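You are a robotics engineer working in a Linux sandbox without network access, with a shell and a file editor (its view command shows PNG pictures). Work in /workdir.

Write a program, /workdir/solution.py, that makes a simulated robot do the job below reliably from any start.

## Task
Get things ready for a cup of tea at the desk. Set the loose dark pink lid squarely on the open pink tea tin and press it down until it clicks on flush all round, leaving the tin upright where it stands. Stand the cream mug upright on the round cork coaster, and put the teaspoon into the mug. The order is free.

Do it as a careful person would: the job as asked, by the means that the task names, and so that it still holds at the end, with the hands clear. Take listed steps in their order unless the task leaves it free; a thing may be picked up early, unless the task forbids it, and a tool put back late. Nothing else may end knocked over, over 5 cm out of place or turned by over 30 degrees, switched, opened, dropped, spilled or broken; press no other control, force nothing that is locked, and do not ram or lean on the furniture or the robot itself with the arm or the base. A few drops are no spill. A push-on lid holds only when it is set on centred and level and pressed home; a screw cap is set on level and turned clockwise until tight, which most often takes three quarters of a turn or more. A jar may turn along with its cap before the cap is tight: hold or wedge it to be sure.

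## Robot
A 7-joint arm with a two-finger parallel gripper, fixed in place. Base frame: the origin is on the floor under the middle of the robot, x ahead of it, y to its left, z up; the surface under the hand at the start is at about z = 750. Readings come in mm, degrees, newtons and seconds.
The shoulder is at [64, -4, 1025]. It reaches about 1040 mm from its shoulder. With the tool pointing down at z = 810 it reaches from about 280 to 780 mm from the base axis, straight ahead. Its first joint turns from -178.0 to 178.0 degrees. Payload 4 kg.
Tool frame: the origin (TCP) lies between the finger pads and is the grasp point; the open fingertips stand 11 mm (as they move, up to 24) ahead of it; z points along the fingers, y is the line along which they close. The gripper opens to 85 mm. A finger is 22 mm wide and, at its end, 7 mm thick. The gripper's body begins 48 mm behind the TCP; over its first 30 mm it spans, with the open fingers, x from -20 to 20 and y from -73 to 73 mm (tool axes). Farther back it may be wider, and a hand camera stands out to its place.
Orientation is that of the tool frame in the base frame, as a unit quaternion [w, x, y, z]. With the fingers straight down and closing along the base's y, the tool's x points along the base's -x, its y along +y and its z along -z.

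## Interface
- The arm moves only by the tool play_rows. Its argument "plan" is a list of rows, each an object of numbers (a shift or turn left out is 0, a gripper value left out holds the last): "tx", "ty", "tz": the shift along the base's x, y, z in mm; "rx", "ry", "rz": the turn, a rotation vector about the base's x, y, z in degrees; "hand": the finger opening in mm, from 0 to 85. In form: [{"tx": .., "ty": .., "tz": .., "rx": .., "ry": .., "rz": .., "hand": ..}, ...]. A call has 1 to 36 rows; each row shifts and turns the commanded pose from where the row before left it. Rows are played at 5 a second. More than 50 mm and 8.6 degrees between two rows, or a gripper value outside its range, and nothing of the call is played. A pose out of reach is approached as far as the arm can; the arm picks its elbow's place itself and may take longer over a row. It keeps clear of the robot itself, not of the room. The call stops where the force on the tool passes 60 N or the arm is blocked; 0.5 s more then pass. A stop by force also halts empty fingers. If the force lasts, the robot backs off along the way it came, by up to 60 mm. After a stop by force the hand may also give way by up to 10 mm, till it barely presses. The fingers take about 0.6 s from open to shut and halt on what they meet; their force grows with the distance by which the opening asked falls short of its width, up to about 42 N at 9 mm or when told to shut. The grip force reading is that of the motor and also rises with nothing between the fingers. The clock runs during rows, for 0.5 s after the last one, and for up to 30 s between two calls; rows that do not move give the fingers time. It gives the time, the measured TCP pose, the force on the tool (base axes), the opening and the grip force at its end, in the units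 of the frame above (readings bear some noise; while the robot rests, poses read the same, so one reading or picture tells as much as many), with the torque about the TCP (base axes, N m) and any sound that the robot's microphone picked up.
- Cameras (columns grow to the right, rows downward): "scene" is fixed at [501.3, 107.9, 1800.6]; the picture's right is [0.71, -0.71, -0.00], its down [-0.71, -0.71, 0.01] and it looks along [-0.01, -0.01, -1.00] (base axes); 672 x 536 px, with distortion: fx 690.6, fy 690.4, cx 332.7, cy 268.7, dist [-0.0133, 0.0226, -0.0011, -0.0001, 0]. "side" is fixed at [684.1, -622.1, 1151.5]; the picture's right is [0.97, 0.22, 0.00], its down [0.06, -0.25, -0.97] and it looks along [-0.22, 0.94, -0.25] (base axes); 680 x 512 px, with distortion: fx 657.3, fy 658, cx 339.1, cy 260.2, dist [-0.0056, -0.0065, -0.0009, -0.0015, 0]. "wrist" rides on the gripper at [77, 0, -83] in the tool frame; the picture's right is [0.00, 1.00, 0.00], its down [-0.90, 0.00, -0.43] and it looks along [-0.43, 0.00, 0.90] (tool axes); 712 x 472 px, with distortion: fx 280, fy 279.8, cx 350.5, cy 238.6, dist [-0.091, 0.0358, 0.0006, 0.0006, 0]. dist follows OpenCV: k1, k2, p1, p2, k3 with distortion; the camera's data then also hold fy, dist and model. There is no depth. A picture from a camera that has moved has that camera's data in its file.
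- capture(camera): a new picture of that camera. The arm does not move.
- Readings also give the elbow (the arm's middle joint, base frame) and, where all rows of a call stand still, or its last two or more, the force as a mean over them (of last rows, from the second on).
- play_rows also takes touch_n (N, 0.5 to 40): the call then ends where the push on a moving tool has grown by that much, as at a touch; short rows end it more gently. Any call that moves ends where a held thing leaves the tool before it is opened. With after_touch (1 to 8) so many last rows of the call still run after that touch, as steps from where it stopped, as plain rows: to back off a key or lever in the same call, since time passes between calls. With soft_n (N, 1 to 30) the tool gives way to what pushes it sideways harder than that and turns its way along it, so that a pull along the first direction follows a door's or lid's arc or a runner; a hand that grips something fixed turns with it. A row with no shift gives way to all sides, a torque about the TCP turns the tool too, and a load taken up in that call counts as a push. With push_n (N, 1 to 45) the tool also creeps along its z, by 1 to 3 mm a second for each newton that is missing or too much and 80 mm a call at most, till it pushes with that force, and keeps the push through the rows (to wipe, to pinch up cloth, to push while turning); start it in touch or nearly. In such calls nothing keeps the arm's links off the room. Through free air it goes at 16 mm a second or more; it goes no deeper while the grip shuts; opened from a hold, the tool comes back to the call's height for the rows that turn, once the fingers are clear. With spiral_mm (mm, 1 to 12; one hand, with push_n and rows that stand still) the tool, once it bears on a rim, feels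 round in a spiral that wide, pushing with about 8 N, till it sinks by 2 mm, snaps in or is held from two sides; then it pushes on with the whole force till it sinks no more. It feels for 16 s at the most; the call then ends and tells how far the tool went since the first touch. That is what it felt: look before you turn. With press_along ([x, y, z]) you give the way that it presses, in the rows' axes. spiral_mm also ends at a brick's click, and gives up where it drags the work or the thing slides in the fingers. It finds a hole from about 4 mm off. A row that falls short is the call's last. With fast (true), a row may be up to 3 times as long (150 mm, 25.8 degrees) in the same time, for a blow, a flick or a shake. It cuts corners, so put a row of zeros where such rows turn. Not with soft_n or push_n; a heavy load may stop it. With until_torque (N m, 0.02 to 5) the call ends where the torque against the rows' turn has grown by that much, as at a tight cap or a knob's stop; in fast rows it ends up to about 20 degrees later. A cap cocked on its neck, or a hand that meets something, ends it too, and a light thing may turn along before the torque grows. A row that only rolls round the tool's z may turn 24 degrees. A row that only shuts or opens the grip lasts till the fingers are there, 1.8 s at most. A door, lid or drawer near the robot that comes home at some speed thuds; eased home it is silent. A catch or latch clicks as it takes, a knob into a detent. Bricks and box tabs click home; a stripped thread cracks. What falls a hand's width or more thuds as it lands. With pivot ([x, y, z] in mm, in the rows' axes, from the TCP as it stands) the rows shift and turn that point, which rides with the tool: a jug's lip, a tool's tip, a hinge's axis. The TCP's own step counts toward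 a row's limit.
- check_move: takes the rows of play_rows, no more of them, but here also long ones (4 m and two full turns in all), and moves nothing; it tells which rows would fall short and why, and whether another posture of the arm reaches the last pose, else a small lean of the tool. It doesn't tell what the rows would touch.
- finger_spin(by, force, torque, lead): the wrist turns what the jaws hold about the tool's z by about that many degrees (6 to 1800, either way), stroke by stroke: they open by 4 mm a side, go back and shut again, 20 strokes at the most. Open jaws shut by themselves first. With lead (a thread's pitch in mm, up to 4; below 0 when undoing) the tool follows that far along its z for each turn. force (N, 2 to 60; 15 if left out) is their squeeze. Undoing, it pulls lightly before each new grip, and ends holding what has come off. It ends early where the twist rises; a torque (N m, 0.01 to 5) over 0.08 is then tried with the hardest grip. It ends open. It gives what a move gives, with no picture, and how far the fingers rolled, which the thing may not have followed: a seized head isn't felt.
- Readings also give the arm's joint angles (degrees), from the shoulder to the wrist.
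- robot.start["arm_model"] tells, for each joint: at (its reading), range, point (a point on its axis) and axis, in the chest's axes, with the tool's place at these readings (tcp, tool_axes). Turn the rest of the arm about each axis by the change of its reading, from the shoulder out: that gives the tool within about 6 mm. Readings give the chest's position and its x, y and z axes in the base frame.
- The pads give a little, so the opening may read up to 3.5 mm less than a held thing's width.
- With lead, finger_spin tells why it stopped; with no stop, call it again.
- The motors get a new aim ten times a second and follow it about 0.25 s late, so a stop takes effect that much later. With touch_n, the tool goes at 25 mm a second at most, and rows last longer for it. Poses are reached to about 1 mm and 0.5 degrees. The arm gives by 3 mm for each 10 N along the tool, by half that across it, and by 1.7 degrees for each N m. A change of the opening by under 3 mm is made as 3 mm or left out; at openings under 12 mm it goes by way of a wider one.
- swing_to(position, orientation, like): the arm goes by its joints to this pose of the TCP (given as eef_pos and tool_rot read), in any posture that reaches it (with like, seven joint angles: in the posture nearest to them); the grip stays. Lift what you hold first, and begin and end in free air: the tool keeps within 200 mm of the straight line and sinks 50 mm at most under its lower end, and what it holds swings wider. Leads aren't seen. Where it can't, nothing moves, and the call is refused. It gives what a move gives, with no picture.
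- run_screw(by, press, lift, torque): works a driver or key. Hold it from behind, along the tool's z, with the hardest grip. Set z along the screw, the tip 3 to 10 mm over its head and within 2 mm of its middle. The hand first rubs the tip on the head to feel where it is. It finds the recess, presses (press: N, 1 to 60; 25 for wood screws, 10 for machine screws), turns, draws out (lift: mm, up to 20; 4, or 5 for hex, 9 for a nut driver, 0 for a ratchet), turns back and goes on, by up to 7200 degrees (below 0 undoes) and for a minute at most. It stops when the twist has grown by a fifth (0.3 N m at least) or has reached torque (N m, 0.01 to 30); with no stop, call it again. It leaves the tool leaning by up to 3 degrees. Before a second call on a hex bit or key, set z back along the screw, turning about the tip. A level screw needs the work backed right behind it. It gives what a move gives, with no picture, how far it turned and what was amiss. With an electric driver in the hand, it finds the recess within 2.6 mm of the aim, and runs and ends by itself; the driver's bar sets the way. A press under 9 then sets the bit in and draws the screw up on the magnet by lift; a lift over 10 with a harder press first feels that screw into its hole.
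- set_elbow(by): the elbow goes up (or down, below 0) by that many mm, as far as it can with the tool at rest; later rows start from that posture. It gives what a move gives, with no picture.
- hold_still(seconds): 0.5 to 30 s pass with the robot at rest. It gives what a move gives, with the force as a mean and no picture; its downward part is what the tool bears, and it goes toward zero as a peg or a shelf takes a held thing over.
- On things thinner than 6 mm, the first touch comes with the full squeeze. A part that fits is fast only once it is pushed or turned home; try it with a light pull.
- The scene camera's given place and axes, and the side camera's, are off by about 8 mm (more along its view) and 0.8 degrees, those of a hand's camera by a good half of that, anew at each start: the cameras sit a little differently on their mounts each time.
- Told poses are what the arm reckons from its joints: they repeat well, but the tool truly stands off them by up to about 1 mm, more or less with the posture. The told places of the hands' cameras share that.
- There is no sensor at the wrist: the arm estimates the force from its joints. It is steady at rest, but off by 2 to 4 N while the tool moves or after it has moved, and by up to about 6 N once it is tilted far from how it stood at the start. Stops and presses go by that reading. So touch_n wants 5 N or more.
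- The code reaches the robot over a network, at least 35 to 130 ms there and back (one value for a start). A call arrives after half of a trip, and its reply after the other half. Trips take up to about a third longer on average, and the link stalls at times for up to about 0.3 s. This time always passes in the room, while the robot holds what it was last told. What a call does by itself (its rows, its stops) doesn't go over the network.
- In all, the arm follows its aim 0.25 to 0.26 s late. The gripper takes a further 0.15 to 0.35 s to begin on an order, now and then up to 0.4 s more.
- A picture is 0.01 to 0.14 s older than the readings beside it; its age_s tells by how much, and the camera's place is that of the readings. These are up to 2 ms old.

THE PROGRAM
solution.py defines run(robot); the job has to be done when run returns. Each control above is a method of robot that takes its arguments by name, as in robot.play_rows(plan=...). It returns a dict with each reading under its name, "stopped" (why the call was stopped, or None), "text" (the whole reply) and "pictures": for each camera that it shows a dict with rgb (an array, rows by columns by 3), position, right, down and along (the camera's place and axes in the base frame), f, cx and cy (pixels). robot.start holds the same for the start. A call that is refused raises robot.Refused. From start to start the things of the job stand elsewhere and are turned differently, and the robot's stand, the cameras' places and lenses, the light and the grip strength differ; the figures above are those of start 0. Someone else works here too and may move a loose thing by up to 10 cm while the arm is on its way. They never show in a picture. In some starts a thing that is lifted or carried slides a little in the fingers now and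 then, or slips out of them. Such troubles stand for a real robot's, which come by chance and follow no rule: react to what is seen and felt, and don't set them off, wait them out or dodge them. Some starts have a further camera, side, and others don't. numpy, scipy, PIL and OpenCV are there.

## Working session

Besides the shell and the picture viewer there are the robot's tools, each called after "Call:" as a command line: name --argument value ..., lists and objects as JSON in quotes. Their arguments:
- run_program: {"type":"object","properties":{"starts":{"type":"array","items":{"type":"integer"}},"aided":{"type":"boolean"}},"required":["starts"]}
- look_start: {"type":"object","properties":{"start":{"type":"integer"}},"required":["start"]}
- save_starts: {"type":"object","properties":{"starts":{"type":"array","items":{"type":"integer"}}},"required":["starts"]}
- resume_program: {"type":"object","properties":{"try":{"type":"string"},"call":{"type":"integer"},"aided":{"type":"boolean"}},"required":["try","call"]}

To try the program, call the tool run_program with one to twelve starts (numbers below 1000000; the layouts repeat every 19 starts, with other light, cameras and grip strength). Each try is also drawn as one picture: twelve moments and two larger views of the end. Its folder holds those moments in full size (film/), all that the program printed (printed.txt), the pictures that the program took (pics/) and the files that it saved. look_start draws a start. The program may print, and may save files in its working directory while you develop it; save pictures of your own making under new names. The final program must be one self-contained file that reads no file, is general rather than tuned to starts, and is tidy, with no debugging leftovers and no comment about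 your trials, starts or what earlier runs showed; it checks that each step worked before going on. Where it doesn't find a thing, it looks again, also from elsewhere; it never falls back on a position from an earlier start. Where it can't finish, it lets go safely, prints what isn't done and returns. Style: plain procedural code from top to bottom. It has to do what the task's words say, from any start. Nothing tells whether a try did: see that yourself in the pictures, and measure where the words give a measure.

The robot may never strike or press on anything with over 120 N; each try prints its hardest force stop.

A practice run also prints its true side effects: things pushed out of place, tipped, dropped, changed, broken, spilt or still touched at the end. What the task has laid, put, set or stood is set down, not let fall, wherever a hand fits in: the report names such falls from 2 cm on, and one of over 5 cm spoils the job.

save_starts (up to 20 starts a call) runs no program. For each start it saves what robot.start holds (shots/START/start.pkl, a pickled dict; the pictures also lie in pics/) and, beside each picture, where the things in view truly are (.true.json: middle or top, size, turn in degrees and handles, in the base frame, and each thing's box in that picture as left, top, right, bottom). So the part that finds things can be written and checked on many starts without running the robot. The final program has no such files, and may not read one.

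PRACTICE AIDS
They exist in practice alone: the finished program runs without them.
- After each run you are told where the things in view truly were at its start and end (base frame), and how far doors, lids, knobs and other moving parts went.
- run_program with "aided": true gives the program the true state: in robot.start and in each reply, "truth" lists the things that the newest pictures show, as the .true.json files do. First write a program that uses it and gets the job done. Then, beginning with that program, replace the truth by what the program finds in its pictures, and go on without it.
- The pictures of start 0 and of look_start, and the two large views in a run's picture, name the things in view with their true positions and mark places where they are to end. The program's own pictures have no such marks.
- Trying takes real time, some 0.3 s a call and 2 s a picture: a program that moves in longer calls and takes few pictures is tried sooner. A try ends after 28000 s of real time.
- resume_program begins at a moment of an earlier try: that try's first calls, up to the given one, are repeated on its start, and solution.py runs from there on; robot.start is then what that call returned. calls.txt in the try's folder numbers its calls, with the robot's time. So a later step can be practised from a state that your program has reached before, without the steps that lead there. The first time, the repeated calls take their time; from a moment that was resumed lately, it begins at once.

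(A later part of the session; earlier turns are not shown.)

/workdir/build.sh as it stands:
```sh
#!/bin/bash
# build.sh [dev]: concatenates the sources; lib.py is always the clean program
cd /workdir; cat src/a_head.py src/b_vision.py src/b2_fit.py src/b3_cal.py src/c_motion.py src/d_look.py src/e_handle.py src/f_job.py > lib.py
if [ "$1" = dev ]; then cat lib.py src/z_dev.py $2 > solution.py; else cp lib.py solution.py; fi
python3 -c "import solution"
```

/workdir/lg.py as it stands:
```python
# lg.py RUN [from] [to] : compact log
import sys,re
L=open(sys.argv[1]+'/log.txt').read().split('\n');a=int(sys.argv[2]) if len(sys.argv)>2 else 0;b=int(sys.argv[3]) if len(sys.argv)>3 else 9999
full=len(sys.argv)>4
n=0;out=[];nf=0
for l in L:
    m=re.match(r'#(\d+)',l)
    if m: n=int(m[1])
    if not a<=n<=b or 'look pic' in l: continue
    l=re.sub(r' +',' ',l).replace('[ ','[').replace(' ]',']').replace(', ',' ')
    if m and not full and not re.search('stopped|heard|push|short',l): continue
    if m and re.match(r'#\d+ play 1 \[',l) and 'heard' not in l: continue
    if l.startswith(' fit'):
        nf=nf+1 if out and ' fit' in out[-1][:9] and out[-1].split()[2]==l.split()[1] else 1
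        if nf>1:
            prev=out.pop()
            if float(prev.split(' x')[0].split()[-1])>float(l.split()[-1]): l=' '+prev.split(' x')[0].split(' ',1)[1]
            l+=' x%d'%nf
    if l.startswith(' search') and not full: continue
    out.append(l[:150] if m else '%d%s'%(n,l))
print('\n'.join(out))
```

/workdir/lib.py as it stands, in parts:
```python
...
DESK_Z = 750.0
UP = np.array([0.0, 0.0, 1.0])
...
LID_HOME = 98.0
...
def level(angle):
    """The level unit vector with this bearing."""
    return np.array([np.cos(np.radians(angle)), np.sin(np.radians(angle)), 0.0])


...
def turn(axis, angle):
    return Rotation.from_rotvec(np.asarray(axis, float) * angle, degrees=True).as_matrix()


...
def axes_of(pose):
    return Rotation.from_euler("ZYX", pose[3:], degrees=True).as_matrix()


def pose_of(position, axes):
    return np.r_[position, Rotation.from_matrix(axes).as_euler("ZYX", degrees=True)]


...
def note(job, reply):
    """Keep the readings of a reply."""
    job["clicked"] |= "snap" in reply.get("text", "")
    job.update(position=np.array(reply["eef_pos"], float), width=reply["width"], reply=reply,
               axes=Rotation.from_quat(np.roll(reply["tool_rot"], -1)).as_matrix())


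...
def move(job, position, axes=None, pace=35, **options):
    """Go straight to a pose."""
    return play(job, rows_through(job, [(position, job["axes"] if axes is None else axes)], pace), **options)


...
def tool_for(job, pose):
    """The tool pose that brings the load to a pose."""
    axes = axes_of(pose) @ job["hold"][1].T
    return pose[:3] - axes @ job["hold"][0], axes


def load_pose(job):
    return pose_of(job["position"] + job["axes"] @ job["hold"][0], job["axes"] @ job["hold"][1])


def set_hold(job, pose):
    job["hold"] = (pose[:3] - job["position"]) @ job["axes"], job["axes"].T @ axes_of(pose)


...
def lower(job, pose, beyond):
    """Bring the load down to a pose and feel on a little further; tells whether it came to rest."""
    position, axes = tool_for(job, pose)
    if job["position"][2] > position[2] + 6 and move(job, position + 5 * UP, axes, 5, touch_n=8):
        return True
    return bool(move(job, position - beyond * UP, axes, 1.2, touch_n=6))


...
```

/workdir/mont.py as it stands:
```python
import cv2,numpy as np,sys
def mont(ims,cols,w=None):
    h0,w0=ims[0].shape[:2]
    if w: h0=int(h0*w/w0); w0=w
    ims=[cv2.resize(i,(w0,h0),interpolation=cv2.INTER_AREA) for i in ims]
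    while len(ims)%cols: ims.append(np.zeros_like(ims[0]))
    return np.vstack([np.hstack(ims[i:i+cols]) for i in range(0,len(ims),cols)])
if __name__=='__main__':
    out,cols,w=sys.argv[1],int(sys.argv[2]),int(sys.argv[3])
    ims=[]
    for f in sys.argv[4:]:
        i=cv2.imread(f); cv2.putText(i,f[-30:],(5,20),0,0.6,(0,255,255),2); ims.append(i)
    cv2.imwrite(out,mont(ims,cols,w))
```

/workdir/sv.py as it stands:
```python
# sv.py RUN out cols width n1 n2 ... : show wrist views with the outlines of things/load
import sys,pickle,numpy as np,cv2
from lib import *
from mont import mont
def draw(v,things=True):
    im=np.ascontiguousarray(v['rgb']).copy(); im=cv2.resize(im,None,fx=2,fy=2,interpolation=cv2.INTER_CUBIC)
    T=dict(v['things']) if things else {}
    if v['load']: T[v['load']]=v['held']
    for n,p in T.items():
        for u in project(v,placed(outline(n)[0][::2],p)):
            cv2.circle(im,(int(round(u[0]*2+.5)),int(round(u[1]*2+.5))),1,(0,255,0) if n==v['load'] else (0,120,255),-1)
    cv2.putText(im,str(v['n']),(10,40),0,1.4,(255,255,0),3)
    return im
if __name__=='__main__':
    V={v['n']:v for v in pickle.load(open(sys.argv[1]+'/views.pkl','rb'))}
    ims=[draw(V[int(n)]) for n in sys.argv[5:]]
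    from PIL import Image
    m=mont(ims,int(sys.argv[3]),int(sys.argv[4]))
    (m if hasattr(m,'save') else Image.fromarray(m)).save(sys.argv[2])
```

```bash
cd /workdir && python3 lg.py runs/010_start9 0 100
```

```text
19 solve_mount [0.9 0.4 0.4 0.1 0.2 -0.4]
23 fit mug [839.6 -130.5 750. 0. 0. 0.] d [-0. -0. 0. 0. 0. 0.] 1.00 x2
23 handle_bearing 170.0
26 fit coaster [639.5 225.1 750. 0. 0. 0.] d [-0. -0. 0. 0. 0. 0.] 1.00 x2
29 fit tin [417.1 275.7 750. 16.2 0. 0.] d [-0.3 0. 0. 0.2 0. 0.] 0.96 x2
35 fit lid [380.7 452.5 750. 44.9 0. 0.] d [-0.1 0.1 0. -0.2 0. 0.] 1.00 x3
40 set_hold lid [-0.9 0.3 14.8] [-0.4 -0.1 -0.2]
43 fit tin [417.5 276.1 750. 15.7 0. 0.] d [0.1 0.4 0. -0.5 0. 0.] 0.90 x2
43 fit lid [377.5 341.8 886.3 -60.2 0.6 -0.2] d [0.5 -0.5 -4.1 -0.1 1. -0.] 0.80
43 set_hold lid [-0.2 0.1 18.9] [0.6 -0.1 -0.3]
46 fit lid [417.5 276.2 881.7 -73.6 0.2 0.1] d [-0.4 -0.3 -0.5 0.6 0.6 -0.] 0.81
46 set_hold lid [-0.1 0.5 19.5] [1.2 -0.1 0.4]
#49 play 4 {'touch_n': 8} [417.7 276.4 881.4] F [1.0 0.5 2.0] w 81.6 J [47 30 13 100 -8 51 -105] stopped in row 4: the force on the tool changed by as
#50 play 3 {'push_n': 10 'spiral_mm': 4} [418.0 275.8 880.4] F [1.5 -1.6 8.5] w 81.6 J [48 30 14 100 -8 52 -106] the tool went since the first touch: 
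51!!! SETBACK the lid did not go over the rim of the tin
#54 play 9 {'touch_n': 6} [381.4 453.9 768.5] F [0.5 -0.4 1.2] w 81.6 J [58 51 6 82 -4 48 -97] stopped in row 9: the force on the tool changed by as m
61 fit lid [381. 452.6 750. 44.8 0. 0.] d [-0. 0.1 0. -0.1 0. 0.] 1.00 x3
66 set_hold lid [0.5 0.3 15.2] [0.2 -0.1 0.1]
#68 play 9 [379.2 343.4 903.5] F [0.2 0.7 -0.5] w 15.6 J [54 30 11 95 -7 56 -101] heard: thud stopped in row 9: the held thing left the tool; the comm
68!!! SETBACK the lid slipped out of the fingers
76 fit lid [375.1 370.9 750. 52.8 0. 0.] d [0. 0. 0. -0.2 0. 0.] 1.00 x4
76!!! SETBACK there is no room to take the lid
81 fit lid [375.2 370.8 751.5 53.1 0. 0.] d [-0.4 -0.6 1.5 -1.9 0. 0.] 0.99 x2
81!!! SETBACK there is no room to take the lid
86 fit lid [375.2 370.8 750. 53. 0. 0.] d [-0.1 -0. 0. -0.1 0. 0.] 0.99 x2
86!!! SETBACK there is no room to take the lid
91 fit mug [839.8 -130.7 750. 0. 0. 0.] d [-0. -0. 0. 0. 0. 0.] 0.93 x2
91 handle_bearing 170.0
94 fit mug [839.9 -130.9 750. 170. 0. 0.] d [0.1 -0.2 0. 0. 0. 0.] 0.98
99 set_hold mug [-27. 0.5 72.9] [20. -0.3 179.6]
```

View /workdir/runs/010_start9/film.png

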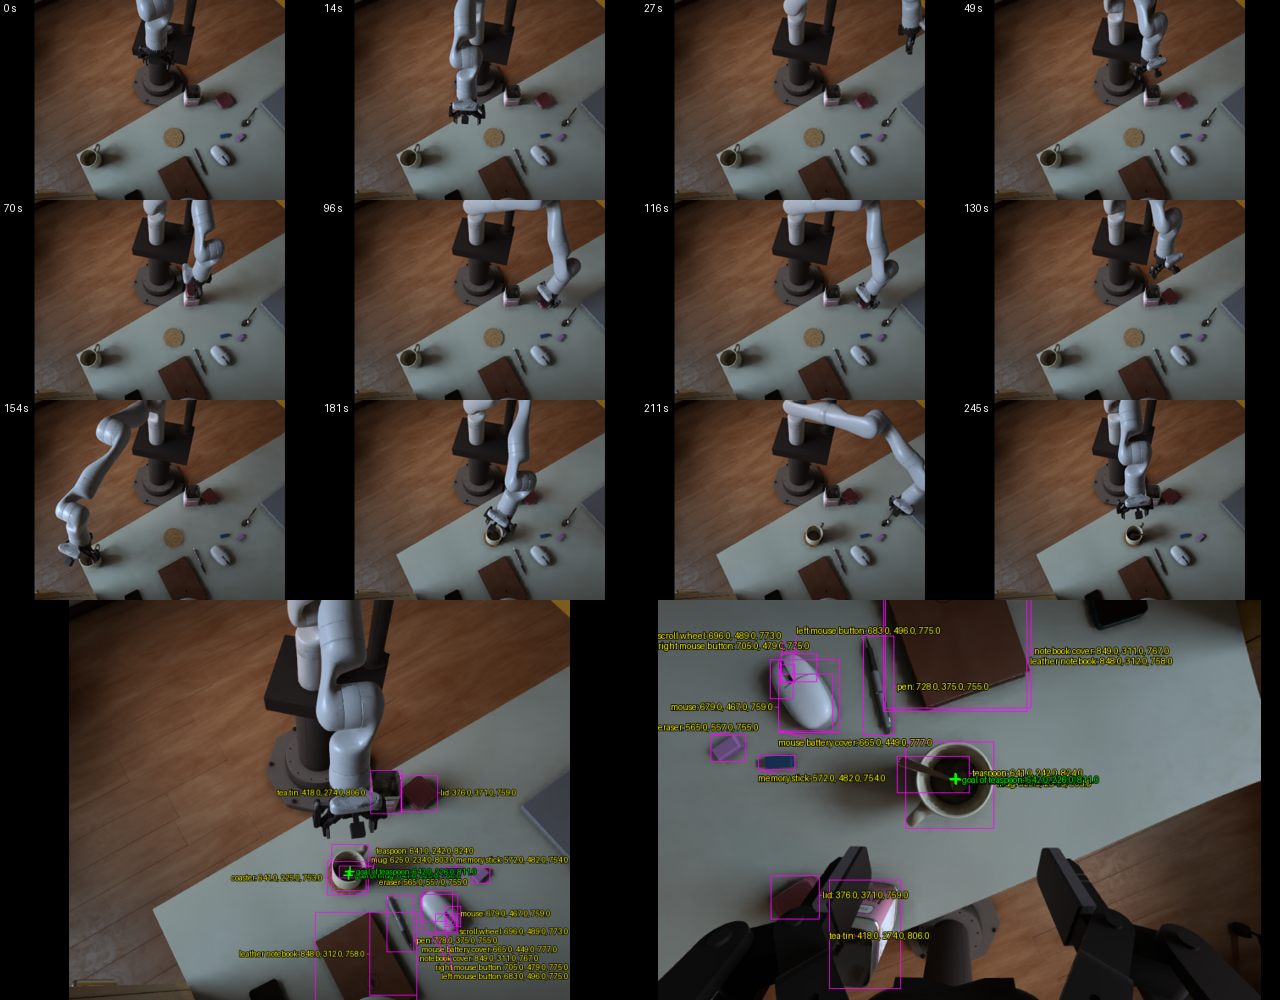

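```bash
cd /workdir && python3 lg.py runs/010_start9 38 52 f | cut -c1-200; sed -n 49,52p runs/010_start9/calls.txt | cut -c1-400; python3 sv.py runs/010_start9 v/a.png 2 712 44 47
```

```text
#38 play 4 {'touch_n': 9} [381.2 453.0 771.2] F [2.1 -0.2 2.4] w 85.2 J [57 50 4 82 -4 48 -96]
#39 play 4 {'touch_n': 7} [381.6 452.8 764.8] F [0.5 -1.6 1.1] w 85.2 J [56 51 4 83 -4 46 -96]
#40 play 2 [382.4 452.4 764.8] F [0.6 0.0 -0.5] w 81.6 J [56 51 3 83 -4 46 -96]
40 set_hold lid [-0.9 0.3 14.8] [-0.4 -0.1 -0.2]
#41 play 4 [381.5 453.1 805.3] F [1.4 -0.5 -1.5] w 81.6 J [57 47 4 81 -4 52 -96]
#42 play 7 [377.9 341.8 905.1] F [-0.1 -0.9 -1.2] w 81.6 J [53 30 9 95 -5 56 -102]
43 search tin 0.75 [417.6 276.2 15.] 0.33 [276.6 214.7 0.]
43 fit tin [417.5 276.1 750. 15.7 0. 0.] d [0.1 0.4 0. -0.5 0. 0.] 0.90 x2
43 fit lid [377.5 341.8 886.3 -60.2 0.6 -0.2] d [0.5 -0.5 -4.1 -0.1 1. -0.] 0.80
43 set_hold lid [-0.2 0.1 18.9] [0.6 -0.1 -0.3]
#45 play 5 [418.1 276.3 901.5] F [-0.7 1.2 -0.5] w 81.6 J [48 28 14 98 -7 54 -106]
46 fit lid [417.5 276.2 881.7 -73.6 0.2 0.1] d [-0.4 -0.3 -0.5 0.6 0.6 -0.] 0.81
46 set_hold lid [-0.1 0.5 19.5] [1.2 -0.1 0.4]
#48 play 3 [417.7 276.8 888.7] F [0.5 1.1 0.6] w 81.6 J [47 30 14 99 -7 53 -106]
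#49 play 4 {'touch_n': 8} [417.7 276.4 881.4] F [1.0 0.5 2.0] w 81.6 J [47 30 13 100 -8 51 -105] stopped in row 4: the force on the tool changed by as
#50 play 3 {'push_n': 10 'spiral_mm': 4} [418.0 275.8 880.4] F [1.5 -1.6 8.5] w 81.6 J [48 30 14 100 -8 52 -106] the tool went since the first touch: 
#51 play 3 [416.2 277.7 898.0] F [0.1 -0.3 -1.2] w 81.6 J [49 28 14 99 -6 54 -106]
51!!! SETBACK the lid did not go over the rim of the tin
#52 play 11 [382.2 453.0 809.1] F [0.9 0.0 -1.3] w 81.6 J [58 47 6 81 -4 52 -97]
49 73.2 s play_rows
50 90.3 s play_rows
51 91.5 s play_rows
52 94.2 s play_rows
```

View /workdir/v/a.png

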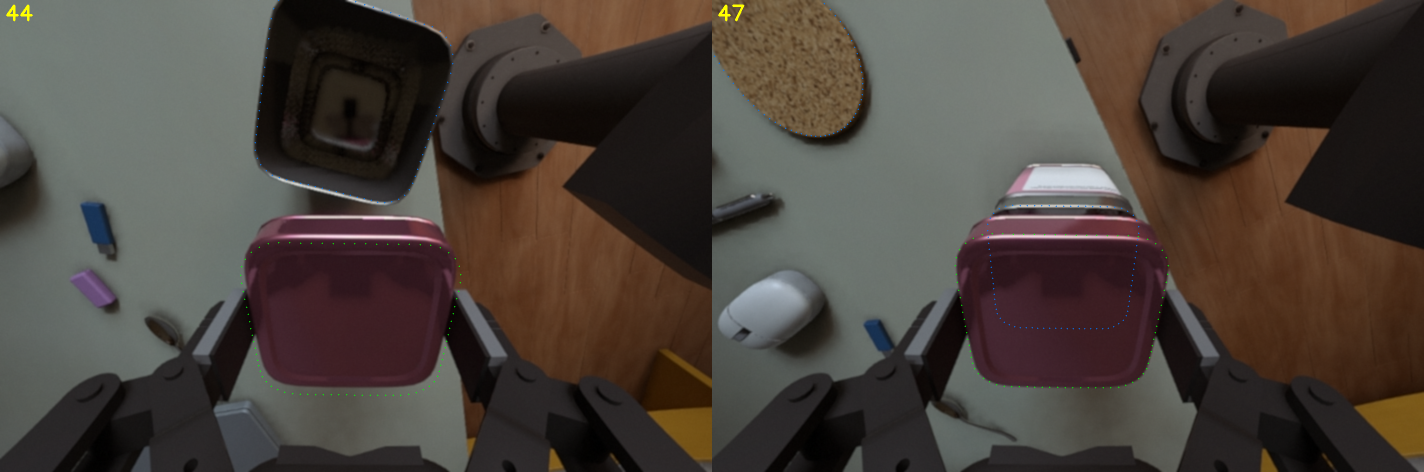

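```bash
cd /workdir && python3 lg.py runs/010_start8 19 135; cat sv.py
```

```text
19 solve_mount [3. 1. 9.4 -0. 0.2 -0.2]
22 fit mug [746.6 22.4 748.7 0. 0. 0.] d [-0.5 2. -1.3 0. 0. 0.] 1.00 x2
22 handle_bearing 97.0
25 fit mug [746.3 22.4 750. 0. 0. 0.] d [-0. 0. 0. 0. 0. 0.] 1.00 x2
25 handle_bearing 97.0
31 fit coaster [585.5 238.1 750. 0. 0. 0.] d [-0. 0. 0. 0. 0. 0.] 1.00 x4
37 fit tin [442.9 359.8 750. 39.1 0. 0.] d [-0.2 -0. 0. 0.1 0. 0.] 0.97 x4
46 fit lid [415.5 487.4 750. 45. 0. 0.] d [0. 0. 0. -0. 0. 0.] 1.00 x5
51 set_hold lid [-0.1 0.2 15.9] [-0.2 0.3 0.4]
54 fit tin [444.2 359.6 750. 38.9 0. 0.] d [-0.5 1.2 0. -0.2 0. 0.] 0.88 x2
54 fit lid [496.7 305.3 890.4 135. 1.2 0.4] d [2.9 -3.4 -0.3 -0.4 -16.5 -0.1] 0.75 x30
54 set_hold lid [0.3 0.1 16.6] [-2. 0.3 0.4]
57 fit lid [453.3 352.7 875.4 127.9 -13.8 -0.3] d [6.6 -3.5 -7. -1.5 4.1 -0.1] 0.81 x23
57 set_hold lid [-10.5 3. 23.4] [-15.9 -0.1 -1.]
60 fit lid [439.3 361.6 886.6 126.8 -1.8 -0.2] d [-5.4 2.3 4.3 -1.9 -1.7 -0.5] 0.83
60 set_hold lid [-6.7 0.3 17.8] [-17.6 -0.7 -2.9]
63 fit lid [444.6 359.5 882.7 129.2 0.4 -0.3] d [0.4 -0.5 -0.1 0.3 0.4 0.1] 0.83
63 set_hold lid [-7.2 0.3 18.1] [-17.2 -0.6 -2.6]
#66 play 4 {'touch_n': 8} [435.2 369.2 878.8] F [-0.2 1.4 2.1] w 81.6 J [37 45 -32 80 40 72 52] stopped in row 4: the force on the tool changed by as 
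#67 play 3 {'push_n': 10 'spiral_mm': 4} [434.4 372.9 878.2] F [-2.8 -1.8 6.8] w 81.6 J [37 46 -32 80 40 72 53] the tool went since the first touch: [
68!!! SETBACK the lid did not go over the rim of the tin
#70 play 7 {'touch_n': 8} [408.4 495.3 783.3] F [0.9 -1.1 1.0] w 81.6 J [51 62 -28 62 43 72 52] stopped in row 7: the force on the tool changed by as 
77 fit lid [409.1 491.6 751.6 48.7 0. 0.] d [1.6 -2. -16.5 3.7 0. 0.] 1.00 x3
82 set_hold lid [0.3 -0.1 15.8] [0.1 -0. -0.1]
85 fit tin [442.9 360.8 752. 40.8 0. 0.] d [-1.8 0.8 2. 0.8 0. 0.] 1.00 x2
85 fit lid [500.9 308.5 905.1 138.4 45.3 -0.] d [-6.3 5.7 15.5 0.2 36.1 -0.1] 0.79 x30
85 set_hold lid [0.5 -0.2 15.6] [1.3 -0. -0.3]
88 fit lid [446.8 360.2 877.1 131. 3.1 -0.1] d [-1.6 6. 1.5 0. -6. 0.] 0.81 x30
88 set_hold lid [0.9 -0.1 16.6] [-1.5 -0. -0.2]
#91 play 4 {'touch_n': 8} [444.4 361.3 878.6] F [-0.2 -0.5 1.1] w 81.6 J [22 45 -40 83 32 64 62] stopped in row 4: the force on the tool changed by as
#92 play 3 {'push_n': 10 'spiral_mm': 4} [444.7 360.4 864.9] F [1.8 0.3 9.6] w 81.6 J [22 46 -39 84 32 62 62] the tool went since the first touch: [0.
96 fit lid [442.9 360.6 849. 39.8 0. 0.] d [-0.5 0.9 0.7 -0.2 0. 0.] 0.99
#101 play 9 {'touch_n': 6} [443.4 360.3 891.4] F [0.3 -1.2 2.5] w 0.0 J [32 39 -19 83 14 61 -11] stopped in row 8: the force on the tool changed by as
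#102 play 8 {'push_n': 45} [443.6 361.0 889.8] F [-7.2 -9.3 45.6] w 0.0 J [32 39 -19 83 14 60 -11] heard: snap
108 fit lid [443. 361.5 847.4 39.8 0. 0.] d [-0.4 0.4 -1.7 -0.2 0. 0.] 0.98
111 fit mug [746.3 22.4 750. 0. 0. 0.] d [-0.1 0. 0. 0. 0. 0.] 0.94 x2
111 handle_bearing 97.0
114 fit mug [746.6 23.1 750. 97. 0. 0.] d [0.3 0.7 0. 0. 0. 0.] 0.88
119 set_hold mug [-26.2 0.5 73.] [19.9 -0.1 140.1]
#120 play 4 [746.9 22.9 867.4] F [1.0 -0.6 1.2] w 68.8 J [14 52 13 63 7 53 -54] stopped in row 4: the held thing left the tool; the commanded pose is 
120!!! SETBACK the mug slipped out of the fingers
125 fit mug [768.6 14.3 748.4 0. 0. 0.] d [-0. 1.8 -1.6 0. 0. 0.] 1.00 x2
125 handle_bearing 93.0
128 fit mug [768.1 14.2 750. 0. 0. 0.] d [-0. 0. 0. 0. 0. 0.] 0.98 x2
128 handle_bearing 93.0
131 fit mug [768.8 15.2 750. 93. 0. 0.] d [0.7 1. 0. -0. 0. 0.] 0.87
# sv.py RUN out cols width n1 n2 ... : show wrist views with the outlines of things/load
import sys,pickle,numpy as np,cv2
from lib import *
from mont import mont
def draw(v,things=True):
    im=np.ascontiguousarray(v['rgb']).copy(); im=cv2.resize(im,None,fx=2,fy=2,interpolation=cv2.INTER_CUBIC)
    T=dict(v['things']) if things else {}
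    if v['load']: T[v['load']]=v['held']
    for n,p in T.items():
        for u in project(v,placed(outline(n)[0][::2],p)):
            cv2.circle(im,(int(round(u[0]*2+.5)),int(round(u[1]*2+.5))),1,(0,255,0) if n==v['load'] else (0,120,255),-1)
    cv2.putText(im,str(v['n']),(10,40),0,1.4,(255,255,0),3)
    return im
if __name__=='__main__':
    V={v['n']:v for v in pickle.load(open(sys.argv[1]+'/views.pkl','rb'))}
    ims=[draw(V[int(n)]) for n in sys.argv[5:]]
    from PIL import Image
    m=mont(ims,int(sys.argv[3]),int(sys.argv[4]))
    (m if hasattr(m,'save') else Image.fromarray(m)).save(sys.argv[2])
```

```bash
cd /workdir && python3 sv.py runs/010_start8 v/a.png 3 600 55 58 61 64 86 89; python3 lg.py runs/010_start8 56 72 f | cut -c1-170 | grep '^#'
```

```text
#56 play 6 [443.6 359.7 898.7] F [0.6 -0.6 1.2] w 81.6 J [22 43 -40 82 31 66 62]
#59 play 4 [431.9 370.2 902.0] F [0.9 0.2 0.9] w 81.6 J [36 44 -33 79 38 74 53]
#62 play 3 [436.3 368.6 897.8] F [-0.5 0.0 0.4] w 81.6 J [37 44 -33 79 40 74 53]
#65 play 3 [435.4 368.6 883.3] F [1.7 0.4 1.6] w 81.6 J [37 45 -32 80 41 72 53]
#66 play 4 {'touch_n': 8} [435.2 369.2 878.8] F [-0.2 1.4 2.1] w 81.6 J [37 45 -32 80 40 72 52] stopped in row 4: the force on the tool changed by as 
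#67 play 3 {'push_n': 10 'spiral_mm': 4} [434.4 372.9 878.2] F [-2.8 -1.8 6.8] w 81.6 J [37 46 -32 80 40 72 53] the tool went since the first touch: [
#68 play 3 [436.5 367.9 893.0] F [0.5 -1.5 -0.6] w 81.6 J [37 44 -32 79 40 74 54]
#69 play 10 [408.2 496.3 805.1] F [1.2 -0.7 0.0] w 81.6 J [51 60 -29 61 42 74 53]
#70 play 7 {'touch_n': 8} [408.4 495.3 783.3] F [0.9 -1.1 1.0] w 81.6 J [51 62 -28 62 43 72 52] stopped in row 7: the force on the tool changed by as 
#71 play 2 [408.3 496.4 784.4] F [1.4 -0.1 1.6] w 85.1 J [51 62 -28 62 43 72 53]
#72 play 5 [408.2 496.1 849.5] F [1.1 0.0 -0.1] w 85.1 J [51 57 -29 59 41 79 56]
```

View /workdir/v/a.png

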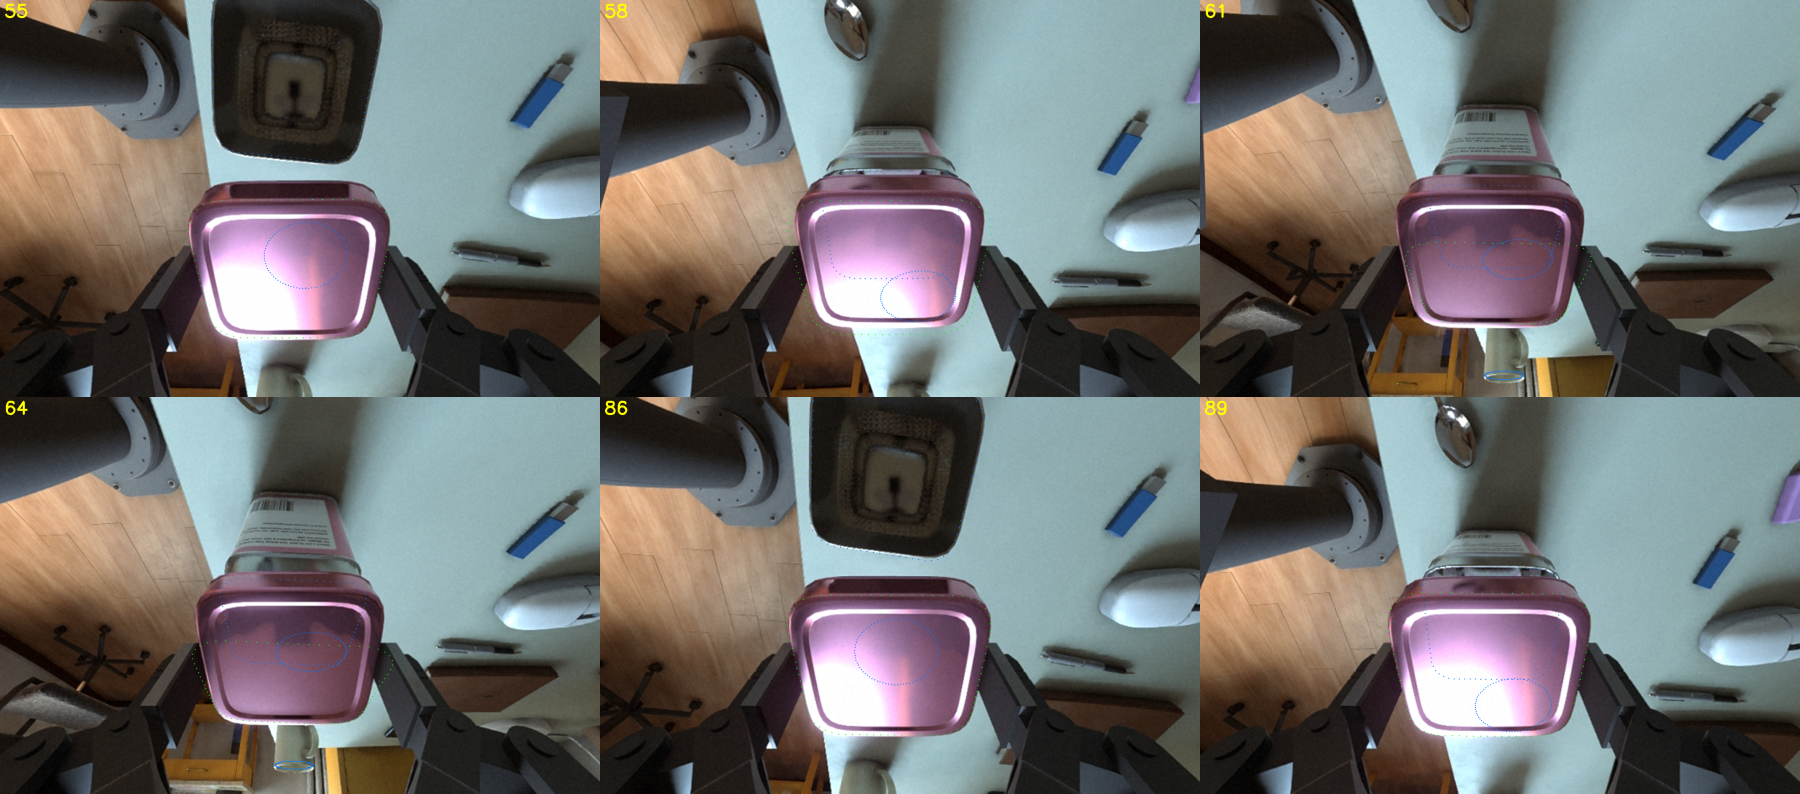

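```bash
cd /workdir && python3 lg.py runs/010_start7 19 110; echo; python3 lg.py runs/010_start6 62 100; python3 -c "
import json;d=json.load(open('shots/9/pics/'+[f for f in __import__('os').listdir('shots/9/pics') if 'wrist.true' in f][0]));print(str(d)[:700])"
```

```text
19 solve_mount [2.2 -2.3 3.5 -0. -0.1 -0.7]
22 fit mug [857.3 17.7 750. 0. 0. 0.] d [0.1 -0. 0. 0. 0. 0.] 1.00 x2
22 handle_bearing 170.0
25 fit mug [857.3 17.7 750. 0. 0. 0.] d [0. -0. 0. 0. 0. 0.] 1.00 x2
25 handle_bearing 170.0
28 fit coaster [666.2 222.1 750. 0. 0. 0.] d [-0. 0. 0. 0. 0. 0.] 1.00 x2
31 fit tin [514.3 334.5 750. 42.5 0. 0.] d [-0.1 -0.1 0. 0.2 0. 0.] 0.97 x2
37 fit lid [417.5 417.6 750. 45.2 0. 0.] d [0. -0. 0. -0. 0. 0.] 1.00 x3
42 set_hold lid [0.1 0.2 14.4] [0. 0.1 0.]
45 fit tin [514. 334.4 752.1 42. 0. 0.] d [-2.3 2.3 2.1 2. 0. 0.] 0.98 x2
45 fit lid [569.4 279.2 889.7 134.5 1.9 1.2] d [3.9 -4.7 6.8 0.2 -16.4 0.9] 0.81 x30
45 set_hold lid [-1.2 -0.3 14.4] [1.3 0.1 0.2]
48 fit lid [514.5 335. 899.2 134.1 53.2 3.4] d [-6.9 8.1 16.6 2.1 35.5 3.5] 0.86 x29
48 set_hold lid [0.8 0.1 -2.6] [54.9 1.8 1.5]
51 fit lid [507.3 342.7 873.5 131.1 -11.4 1.] d [-7. 8.7 -10. -0.3 -11.3 0.4] 0.93
51 set_hold lid [-1. 0.1 12.3] [43.6 2.4 1.]
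54 fit lid [514.5 334. 880.3 131.8 0.5 -0.2] d [0.4 -0.1 -0.1 0. 0.3 -0.] 0.92
54 set_hold lid [-1.3 0.3 12.1] [43.9 2.3 1.]
#57 play 4 {'touch_n': 8} [519.6 328.2 874.2] F [-0.9 1.8 1.8] w 81.5 J [-8 69 -59 65 10 73 100] stopped in row 4: the force on the tool changed by as
#58 play 3 {'push_n': 10 'spiral_mm': 4} [481.3 370.4 863.0] F [3.7 2.8 4.1] w 81.5 J [-7 72 -61 70 7 66 100] the tool went since the first touch: [-3
62 fit lid [475.8 377.2 849.2 40.4 0. 0.] d [0.6 0.8 -5.1 0.4 0. 0.] 1.00
62!!! SETBACK the lid does not sit squarely on the tin
70 fit lid [476.1 377.2 849. 40.6 0. 0.] d [-0.3 1. -0.3 0.6 0. 0.] 1.00 x2
75 set_hold lid [-0.9 -0. 15.9] [0.1 0.3 -0.3]
90 fit tin [476.3 377. 751.4 39.5 0. 0.] d [-2.3 0.5 -2.7 -0.5 0. 0.] 0.96 x15
90 fit lid [539.8 331.6 891.2 145.1 1.2 0.4] d [0.1 -0.3 0.3 -0.2 1.1 -0.] 0.89
90 set_hold lid [-1.1 -0.3 15.7] [1.2 0.3 -0.5]
93 fit lid [477.1 376.7 881.7 129.3 0.8 0.] d [3. -3.5 -1.2 0. -17.2 0.4] 0.82 x30
93 set_hold lid [-0.7 0. 16.6] [-1.2 0.3 -0.5]
#97 play 9 {'touch_n': 6} [475.9 377.7 865.6] F [-0.5 0.7 2.0] w 81.5 J [29 46 -27 76 23 62 71] stopped in row 9: the force on the tool changed by as 
101 fit lid [476.2 377.4 848.9 39.8 0. 0.] d [0.5 1.3 -0.2 -0.2 0. 0.] 1.00
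#106 play 9 {'touch_n': 6} [476.0 377.4 891.2] F [-0.5 -0.2 2.3] w 0.0 J [38 42 -7 74 5 64 -4] stopped in row 8: the force on the tool changed by as m
#107 play 8 {'push_n': 45} [477.1 378.4 889.4] F [-7.4 -6.9 44.6] w 0.0 J [38 42 -7 75 6 63 -4] heard: snap

#62 play 9 {'touch_n': 6} [490.5 274.5 870.8] F [1.0 0.8 2.2] w 81.8 J [42 37 13 88 -7 55 -100] stopped in row 8: the force on the tool changed by as 
66 fit lid [490.2 273.6 849.8 16.7 0. 0.] d [-1.6 -1. -0.1 1.7 0. 0.] 0.99
#71 play 9 {'touch_n': 6} [490.5 274.1 891.7] F [-0.8 0.7 0.0] w 0.0 J [27 36 -9 86 6 58 -5] stopped in row 8: the force on the tool changed by as muc
#72 play 8 {'push_n': 45} [490.8 274.4 889.8] F [-10.7 -7.2 45.5] w 0.0 J [27 36 -9 87 6 57 -5] heard: snap
78 fit lid [490.4 273.8 848.3 16.7 0. 0.] d [-0.3 -0.3 -1.4 1.7 0. 0.] 1.00
81 fit mug [885.5 -77.1 750. 0. 0. 0.] d [-0.1 0. 0. 0. 0. 0.] 0.97 x2
81 handle_bearing 26.0
84 fit mug [885.3 -77. 750. 26. 0. 0.] d [-0.2 0.1 0. 0. 0. 0.] 0.97
89 set_hold mug [-38.4 -0.1 66.9] [30.1 0.1 31.5]
98 fit coaster [815.2 341.4 770.6 0. 0. 0.] d [-9.3 15.1 20.6 0. 0. 0.] 0.33 x16
{'time_s': 0.0, 'things': [{'name': 'tea tin', 'centre': [417.0, 276.0, 806.0], 'size': [74.0, 74.0, 113.0], 'yaw': 106.0, 'tilt': 0, 'foot_top_z': [750.0, 863.0], 'box': [448, 128, 552, 213]}, {'name': 'mug', 'centre': [822.0, -127.0, 797.0], 'size': [116.0, 78.0, 95.0], 'yaw': 170.0, 'tilt': 0, 'foot_top_z': [750.0, 845.0], 'handles': [[770.0, -118.0, 805.0]], 'box': [206, 352, 261, 420]}, {'name': 'coaster', 'centre': [641.0, 225.0, 753.0], 'size': [100.0, 100.0, 6.0], 'yaw': -88.0, 'tilt': 0, 'foot_top_z': [750.0, 756.0], 'box': [395, 263, 453, 312]}, {'name': 'teaspoon', 'centre': [444.0, 594.0, 757.0], 'size': [140.0, 29.0, 14.0], 'yaw': -29.0, 'tilt': 0, 'foot_top_z': [750.0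, 764.0], 
```

View /workdir/runs/010_start6/film.png

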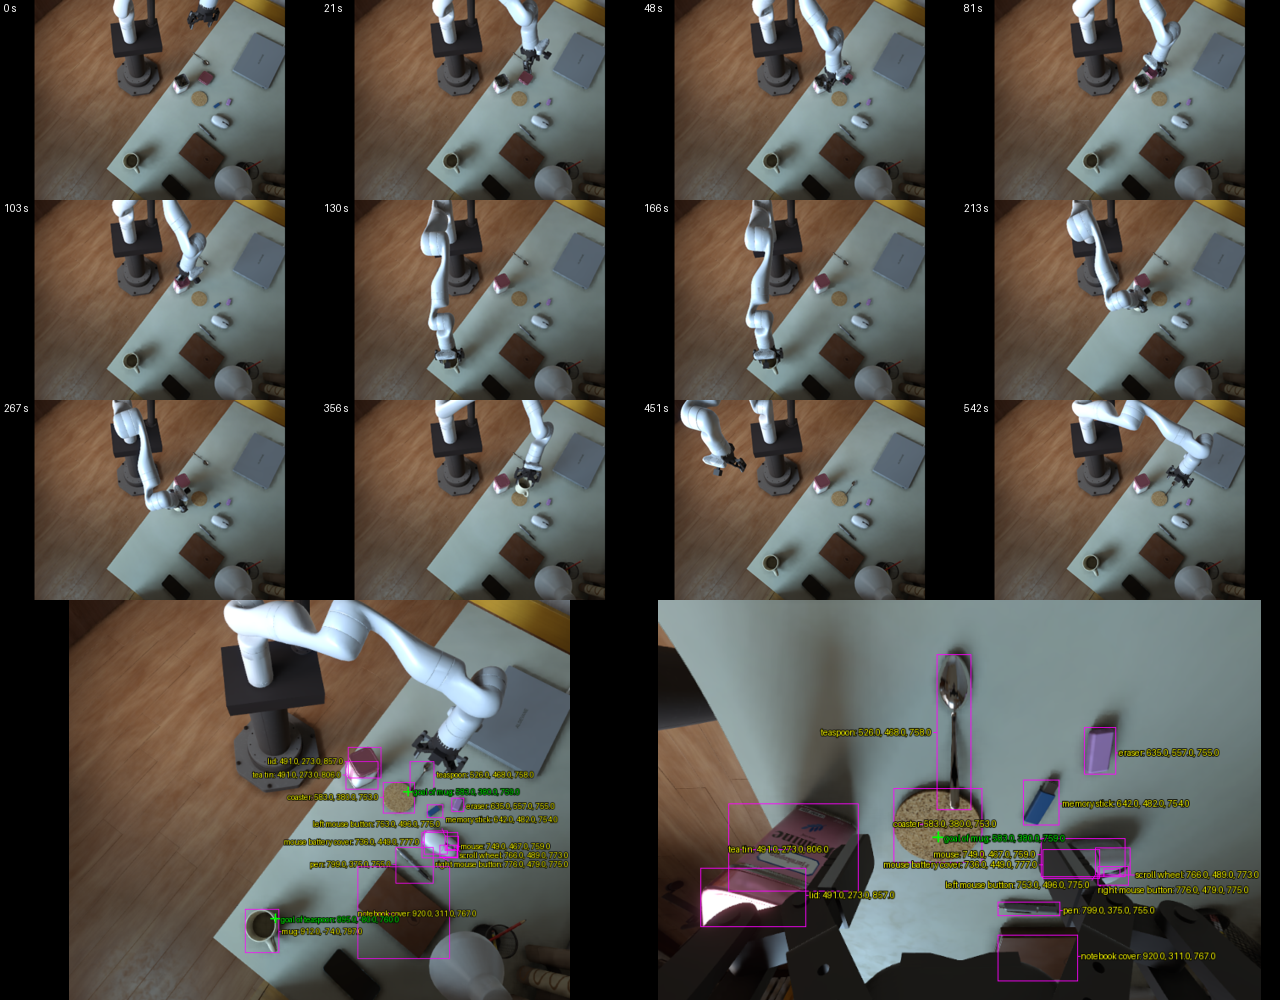

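```bash
cd /workdir && python3 lg.py runs/010_start6 90 104 f | cut -c1-150; python3 lg.py runs/010_start6 235 340 | cut -c1-150 | grep -v "fit coaster" | head -60; python3 sv.py runs/010_start6 v/a.png 3 500 93 96 99
```

```text
#90 play 4 [886.2 -77.1 867.4] F [1.0 1.0 -5.5] w 78.4 J [-5 62 1 43 -1 44 0]
#91 play 22 [529.0 400.2 867.0] F [0.5 0.8 -4.9] w 77.7 J [72 49 33 81 5 46 -75]
92 search coaster 0.00 [392.2 190.6 0.] 0.00 [392.2 190.6 0.]
92 fit coaster [392.2 190.6 750. 0. 0. 0.] d [0. 0. 0. 0. 0. 0.] 0.00 x6
#94 play 3 [529.7 400.6 867.2] F [1.4 0.6 -5.7] w 77.7 J [72 49 33 80 5 46 -75]
95 search coaster 0.00 [392.2 190.6 0.] 0.00 [392.2 190.6 0.]
95 fit coaster [392.2 190.6 750. 0. 0. 0.] d [0. 0. 0. 0. 0. 0.] 0.00 x6
#97 play 5 [603.7 451.9 867.8] F [0.7 0.5 -4.3] w 77.7 J [64 59 30 56 2 58 -71]
98 search coaster 0.00 [824.5 326.3 0.] 0.00 [625. 465.8 0.]
98 fit coaster [815.2 341.4 770.6 0. 0. 0.] d [-9.3 15.1 20.6 0. 0. 0.] 0.33 x4
#100 play 8 [448.4 438.8 867.5] F [1.1 0.5 -5.3] w 77.7 J [82 48 34 83 6 49 -83]
101 search coaster 0.89 [582.2 381.7 0.] 0.09 [388.7 230.2 0.]
101 fit coaster [582.1 381.6 749.8 0. 0. 0.] d [-0.1 -0. -0.2 0. 0. 0.] 1.00 x2
#103 play 5 [529.3 402.0 868.4] F [0.4 -1.0 -4.2] w 77.7 J [72 49 33 80 6 46 -75]
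104 search coaster 0.00 [392. 191.7 0.] 0.00 [392. 191.7 0.]
104 fit coaster [392. 191.7 750. 0. 0. 0.] d [0. 0. 0. 0. 0. 0.] 0.00 x6
236 set_hold mug [-38.6 0.3 66.3] [30.1 0.1 26.7]
257!!! SETBACK the coaster is nowhere to be seen
#260 play 7 {'touch_n': 8} [893.6 -78.3 837.7] F [2.6 1.0 -3.1] w 77.7 J [5 68 35 42 -41 48 16] stopped in row 7: the force on the tool changed by as 
271 fit spoon [303.4 453.5 751.4 32.4 0. 0.] d [0.9 -2.6 1.4 0.4 0. 0.] 0.80 x5
276 set_hold spoon [33.9 -0.3 25.9] [-0. -0.4 0.1]
#278 play 27 [517.2 328.8 904.1] F [0.9 -0.2 -2.1] w 0.0 J [53 44 34 74 -24 69 14] heard: thud stopped in row 13: the held thing left the tool; the co
278!!! SETBACK the spoon slipped out of the fingers
299 fit spoon [520.1 473.7 707.9 133.8 0. 0.] d [-0.7 3.3 -14.5 1.8 0. 0.] 0.80 x9
#302 play 8 {'touch_n': 9} [546.1 447.7 775.5] F [1.3 1.3 -0.4] w 17.0 J [28 68 -36 50 30 69 78] stopped in row 3: the force on the tool changed by as
302!!! SETBACK the fingers met something above the spoon
311 fit spoon [521.1 473.4 713.7 134. 0. 0.] d [0.5 0.7 5.9 2. 0. 0.] 0.76 x2
311!!! SETBACK the spoon is no longer where it was
321 fit spoon [520. 474.1 708.3 133.9 0. 0.] d [-0. 1.8 -5.5 1.9 0. 0.] 0.74 x2
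321!!! SETBACK the spoon is no longer where it was
327 fit spoon [518.5 476.5 692.7 133.4 0. 0.] d [-2. 3.4 -15.6 1.4 0. 0.] 0.66
330!!! SETBACK the arm did not get where it should (None)
335cpu 49.733387506999996
335
```

View /workdir/v/a.png

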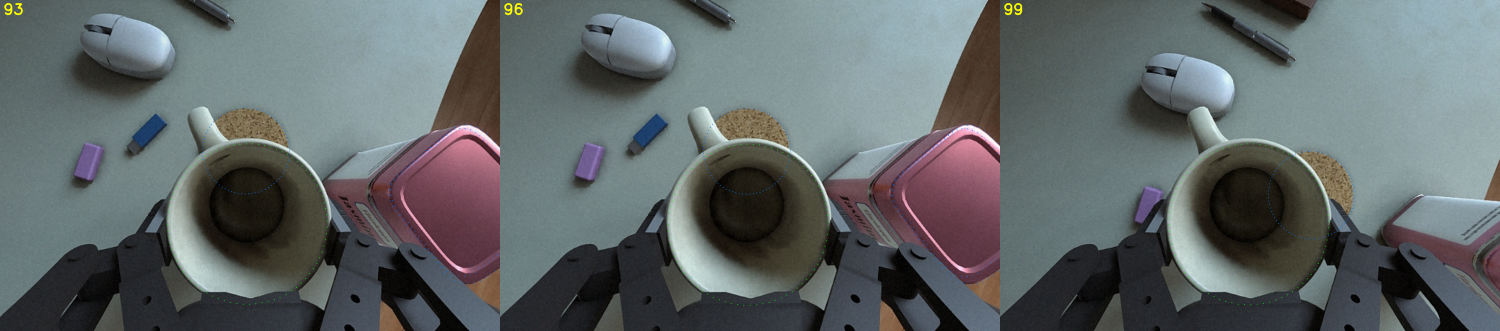

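```bash
cd /workdir && cat > solution.py <<'E'
def run(robot):
    r=robot.capture(camera="wrist")
    print(r['eef_pos'] if 'eef_pos' in r else robot.start['eef_pos'], robot.start['tool_rot'])
    for t in r['truth']:
        if t['name'] in('lid','tea tin'): print({k:v for k,v in t.items() if k!='box'})
E
```

```text
(no output)
```

Call:
resume_program --try "010_start9" --call 46 --aided true

```text
start 9: the program ran to its end; ended at 71 s after 1 calls; force stops 0; side effects: tea tin/cap is still touched; picture: runs/011_start9/film.png
truly, at the start (base frame, mm): tea tin middle [417.0, 276.0, 806.0], turned 106.0 degrees; mug middle [822.0, -127.0, 797.0], turned 170.0 degrees; coaster middle [641.0, 225.0, 753.0], turned -88.0 degrees; teaspoon middle [444.0, 594.0, 757.0], turned -29.0 degrees; wide desk drawer key middle [480.0, 178.0, 685.0], turned to -0.0 degrees (shut 0.0, open 90.0)
truly, at the end (base frame, mm): tea tin middle [417.0, 276.0, 806.0], turned 106.0 degrees; mug middle [822.0, -127.0, 797.0], turned 170.0 degrees; coaster middle [641.0, 225.0, 753.0], turned -88.0 degrees; teaspoon middle [444.0, 594.0, 757.0], turned -29.0 degrees; lid middle [418.0, 276.0, 892.0], turned -74.0 degrees; wide desk drawer key middle [480.0, 178.0, 685.0], turned to -0.0 degrees (shut 0.0, open 90.0); memory stick middle [572.0, 482.0, 754.0], turned 25.0 degrees; mouse battery cover middle [665.0, 449.0, 777.0], turned -37.0 degrees; eraser middle [565.0, 557.0, 755.0], turned -37.0 degrees; pen middle [728.0, 375.0, 755.0], turned 35.0 degrees; mouse middle [679.0, 467.0, 759.0], turned -37.0 degrees; left mouse button middle [683.0, 496.0, 775.0], slid to -0.0 (shut 0.0, open 1.0); scroll wheel middle [696.0, 489.0, 773.0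], turned to 0.0 degrees (shut 0.0, open 360.0); right mouse button middle [705.0, 479.0, 775.0], slid to -0.0 (shut 0.0, open 1.0); wide desk drawer middle [276.0, 588.0, 636.0], slid to 0.0 (shut 0.0, open 340.0)
truly, parts that move: wide desk drawer key turns from 0 (shut) to 90 (open) degrees: -0 at the start, -0 to -0 on the way, -0 at the end; small desk drawer key turns from 0 (shut) to 90 (open) degrees: -0 at the start, -0 to -0 on the way, -0 at the end; small desk drawer slides from 0 (shut) to 340 (open) mm: 0 at the start, 0 to 0 on the way, 0 at the end; notebook cover turns from 0 (shut) to 170 (open) degrees: -0 at the start, -0 to -0 on the way, -0 at the end; right mouse button slides from 0 (shut) to 1 (open) mm: -0 at the start, -0 to -0 on the way, -0 at the end; scroll wheel turns from 0 (shut) to 360 (open) degrees: 0 at the start, 0 to 0 on the way, 0 at the end; left mouse button slides from 0 (shut) to 1 (open) mm: -0 at the start, -0 to -0 on the way, -0 at the end; wide desk drawer slides from 0 (shut) to 340 (open) mm: 0 at the start, 0 to 0 on the way, 0 at the end
[417.6, 276.7, 901.1] [0.004, 0.799, -0.602, 0.008]
{'name': 'tea tin', 'centre': [417.0, 276.0, 806.0], 'size': [74.0, 74.0, 113.0], 'yaw': 106.0, 'tilt': 0, 'foot_top_z': [750.0, 863.0]}
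{'name': 'lid', 'centre': [418.0, 276.0, 892.0], 'size': [82.0, 82.0, 18.0], 'yaw': -74.0, 'tilt': 1, 'foot_top_z': [882.0, 902.0]}
```

```bash
cd /workdir && python3 - <<'E'
import pickle,numpy as np
from lib import *
s=pickle.load(open('shots/9/start.pkl','rb'))
model, chest = s["arm_model"], np.array(s["chest position"])
joints = np.vstack([model["point"], model["tcp"]]) + chest
open('src/x_base.py','w').write(f'''
def _job(robot, mount, things):
    job = {{"robot": robot, "limits": np.array({model["range"]}), "shoulder": np.array({np.r_[joints[0, :2], joints[1, 2]].round(1).tolist()}),
           "links": np.array({np.linalg.norm(np.diff(joints[1::2], axis=0), axis=1).round(1).tolist()}),
           "mount": np.array(mount,float), "desk": DESK_Z, "things": {{k:np.array(v,float) for k,v in things.items()}}, "load": None, "clicked": False, "done": set()}}
    note(job, robot.start)
    return job
''')
E
cat > src/x_hook.py <<'E'
def hook(job, seat):
    corner = level(seat[3] + 45)
    for ahead, height, tilt, pace in ((4.5, 27, 8, 10), (4.5, 16, 8, 4), (-3.5, 16, 8, 2.5), (-3.5, 9, 0, 1.2)):
        pose = pose_of(seat[:3] + ahead * corner + height * UP, turn(np.cross(UP, corner), tilt) @ axes_of(seat))
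        if move(job, *tool_for(job, pose), pace, touch_n=7):
            return False
    return True
def _run(robot):
    job=_job(robot,[.9,.4,.4,.1,.2,-.4],{'tin':[417.3,275.9,750,16,0,0]})
    job['load']='lid'; set_hold(job,np.array([417.5,276.2,881.7,-73.6,0.2,0.1]))
    for off in ((0,0,0),(2,0,0),(-2,0,0),(0,2,0),(0,-2,0),(0,0,2.5),(0,0,-2.5),(3,0,0),(-3,0,0),(0,3,0),(0,-3,0)):
        seat=job['things']['tin']+[off[0],off[1],LID_HOME,-90+off[2],0,0]
        ok=hook(job,seat); z=load_pose(job)[2]-seat[2]
        if ok: lower(job,seat,5)
        t=[(t['centre'][:2],t['yaw'],t['tilt']) for t in robot.capture(camera='wrist')['truth'] if t['name']=='tea tin']
        print(off,ok,'%.1f %.1f'%(z,load_pose(job)[2]-seat[2]),t)
        move(job,job['position']+25*UP,pace=5)
E
cat src/x_base.py src/x_hook.py > /tmp/x.py; ./build.sh dev /tmp/x.py
```

```text
(no output)
```

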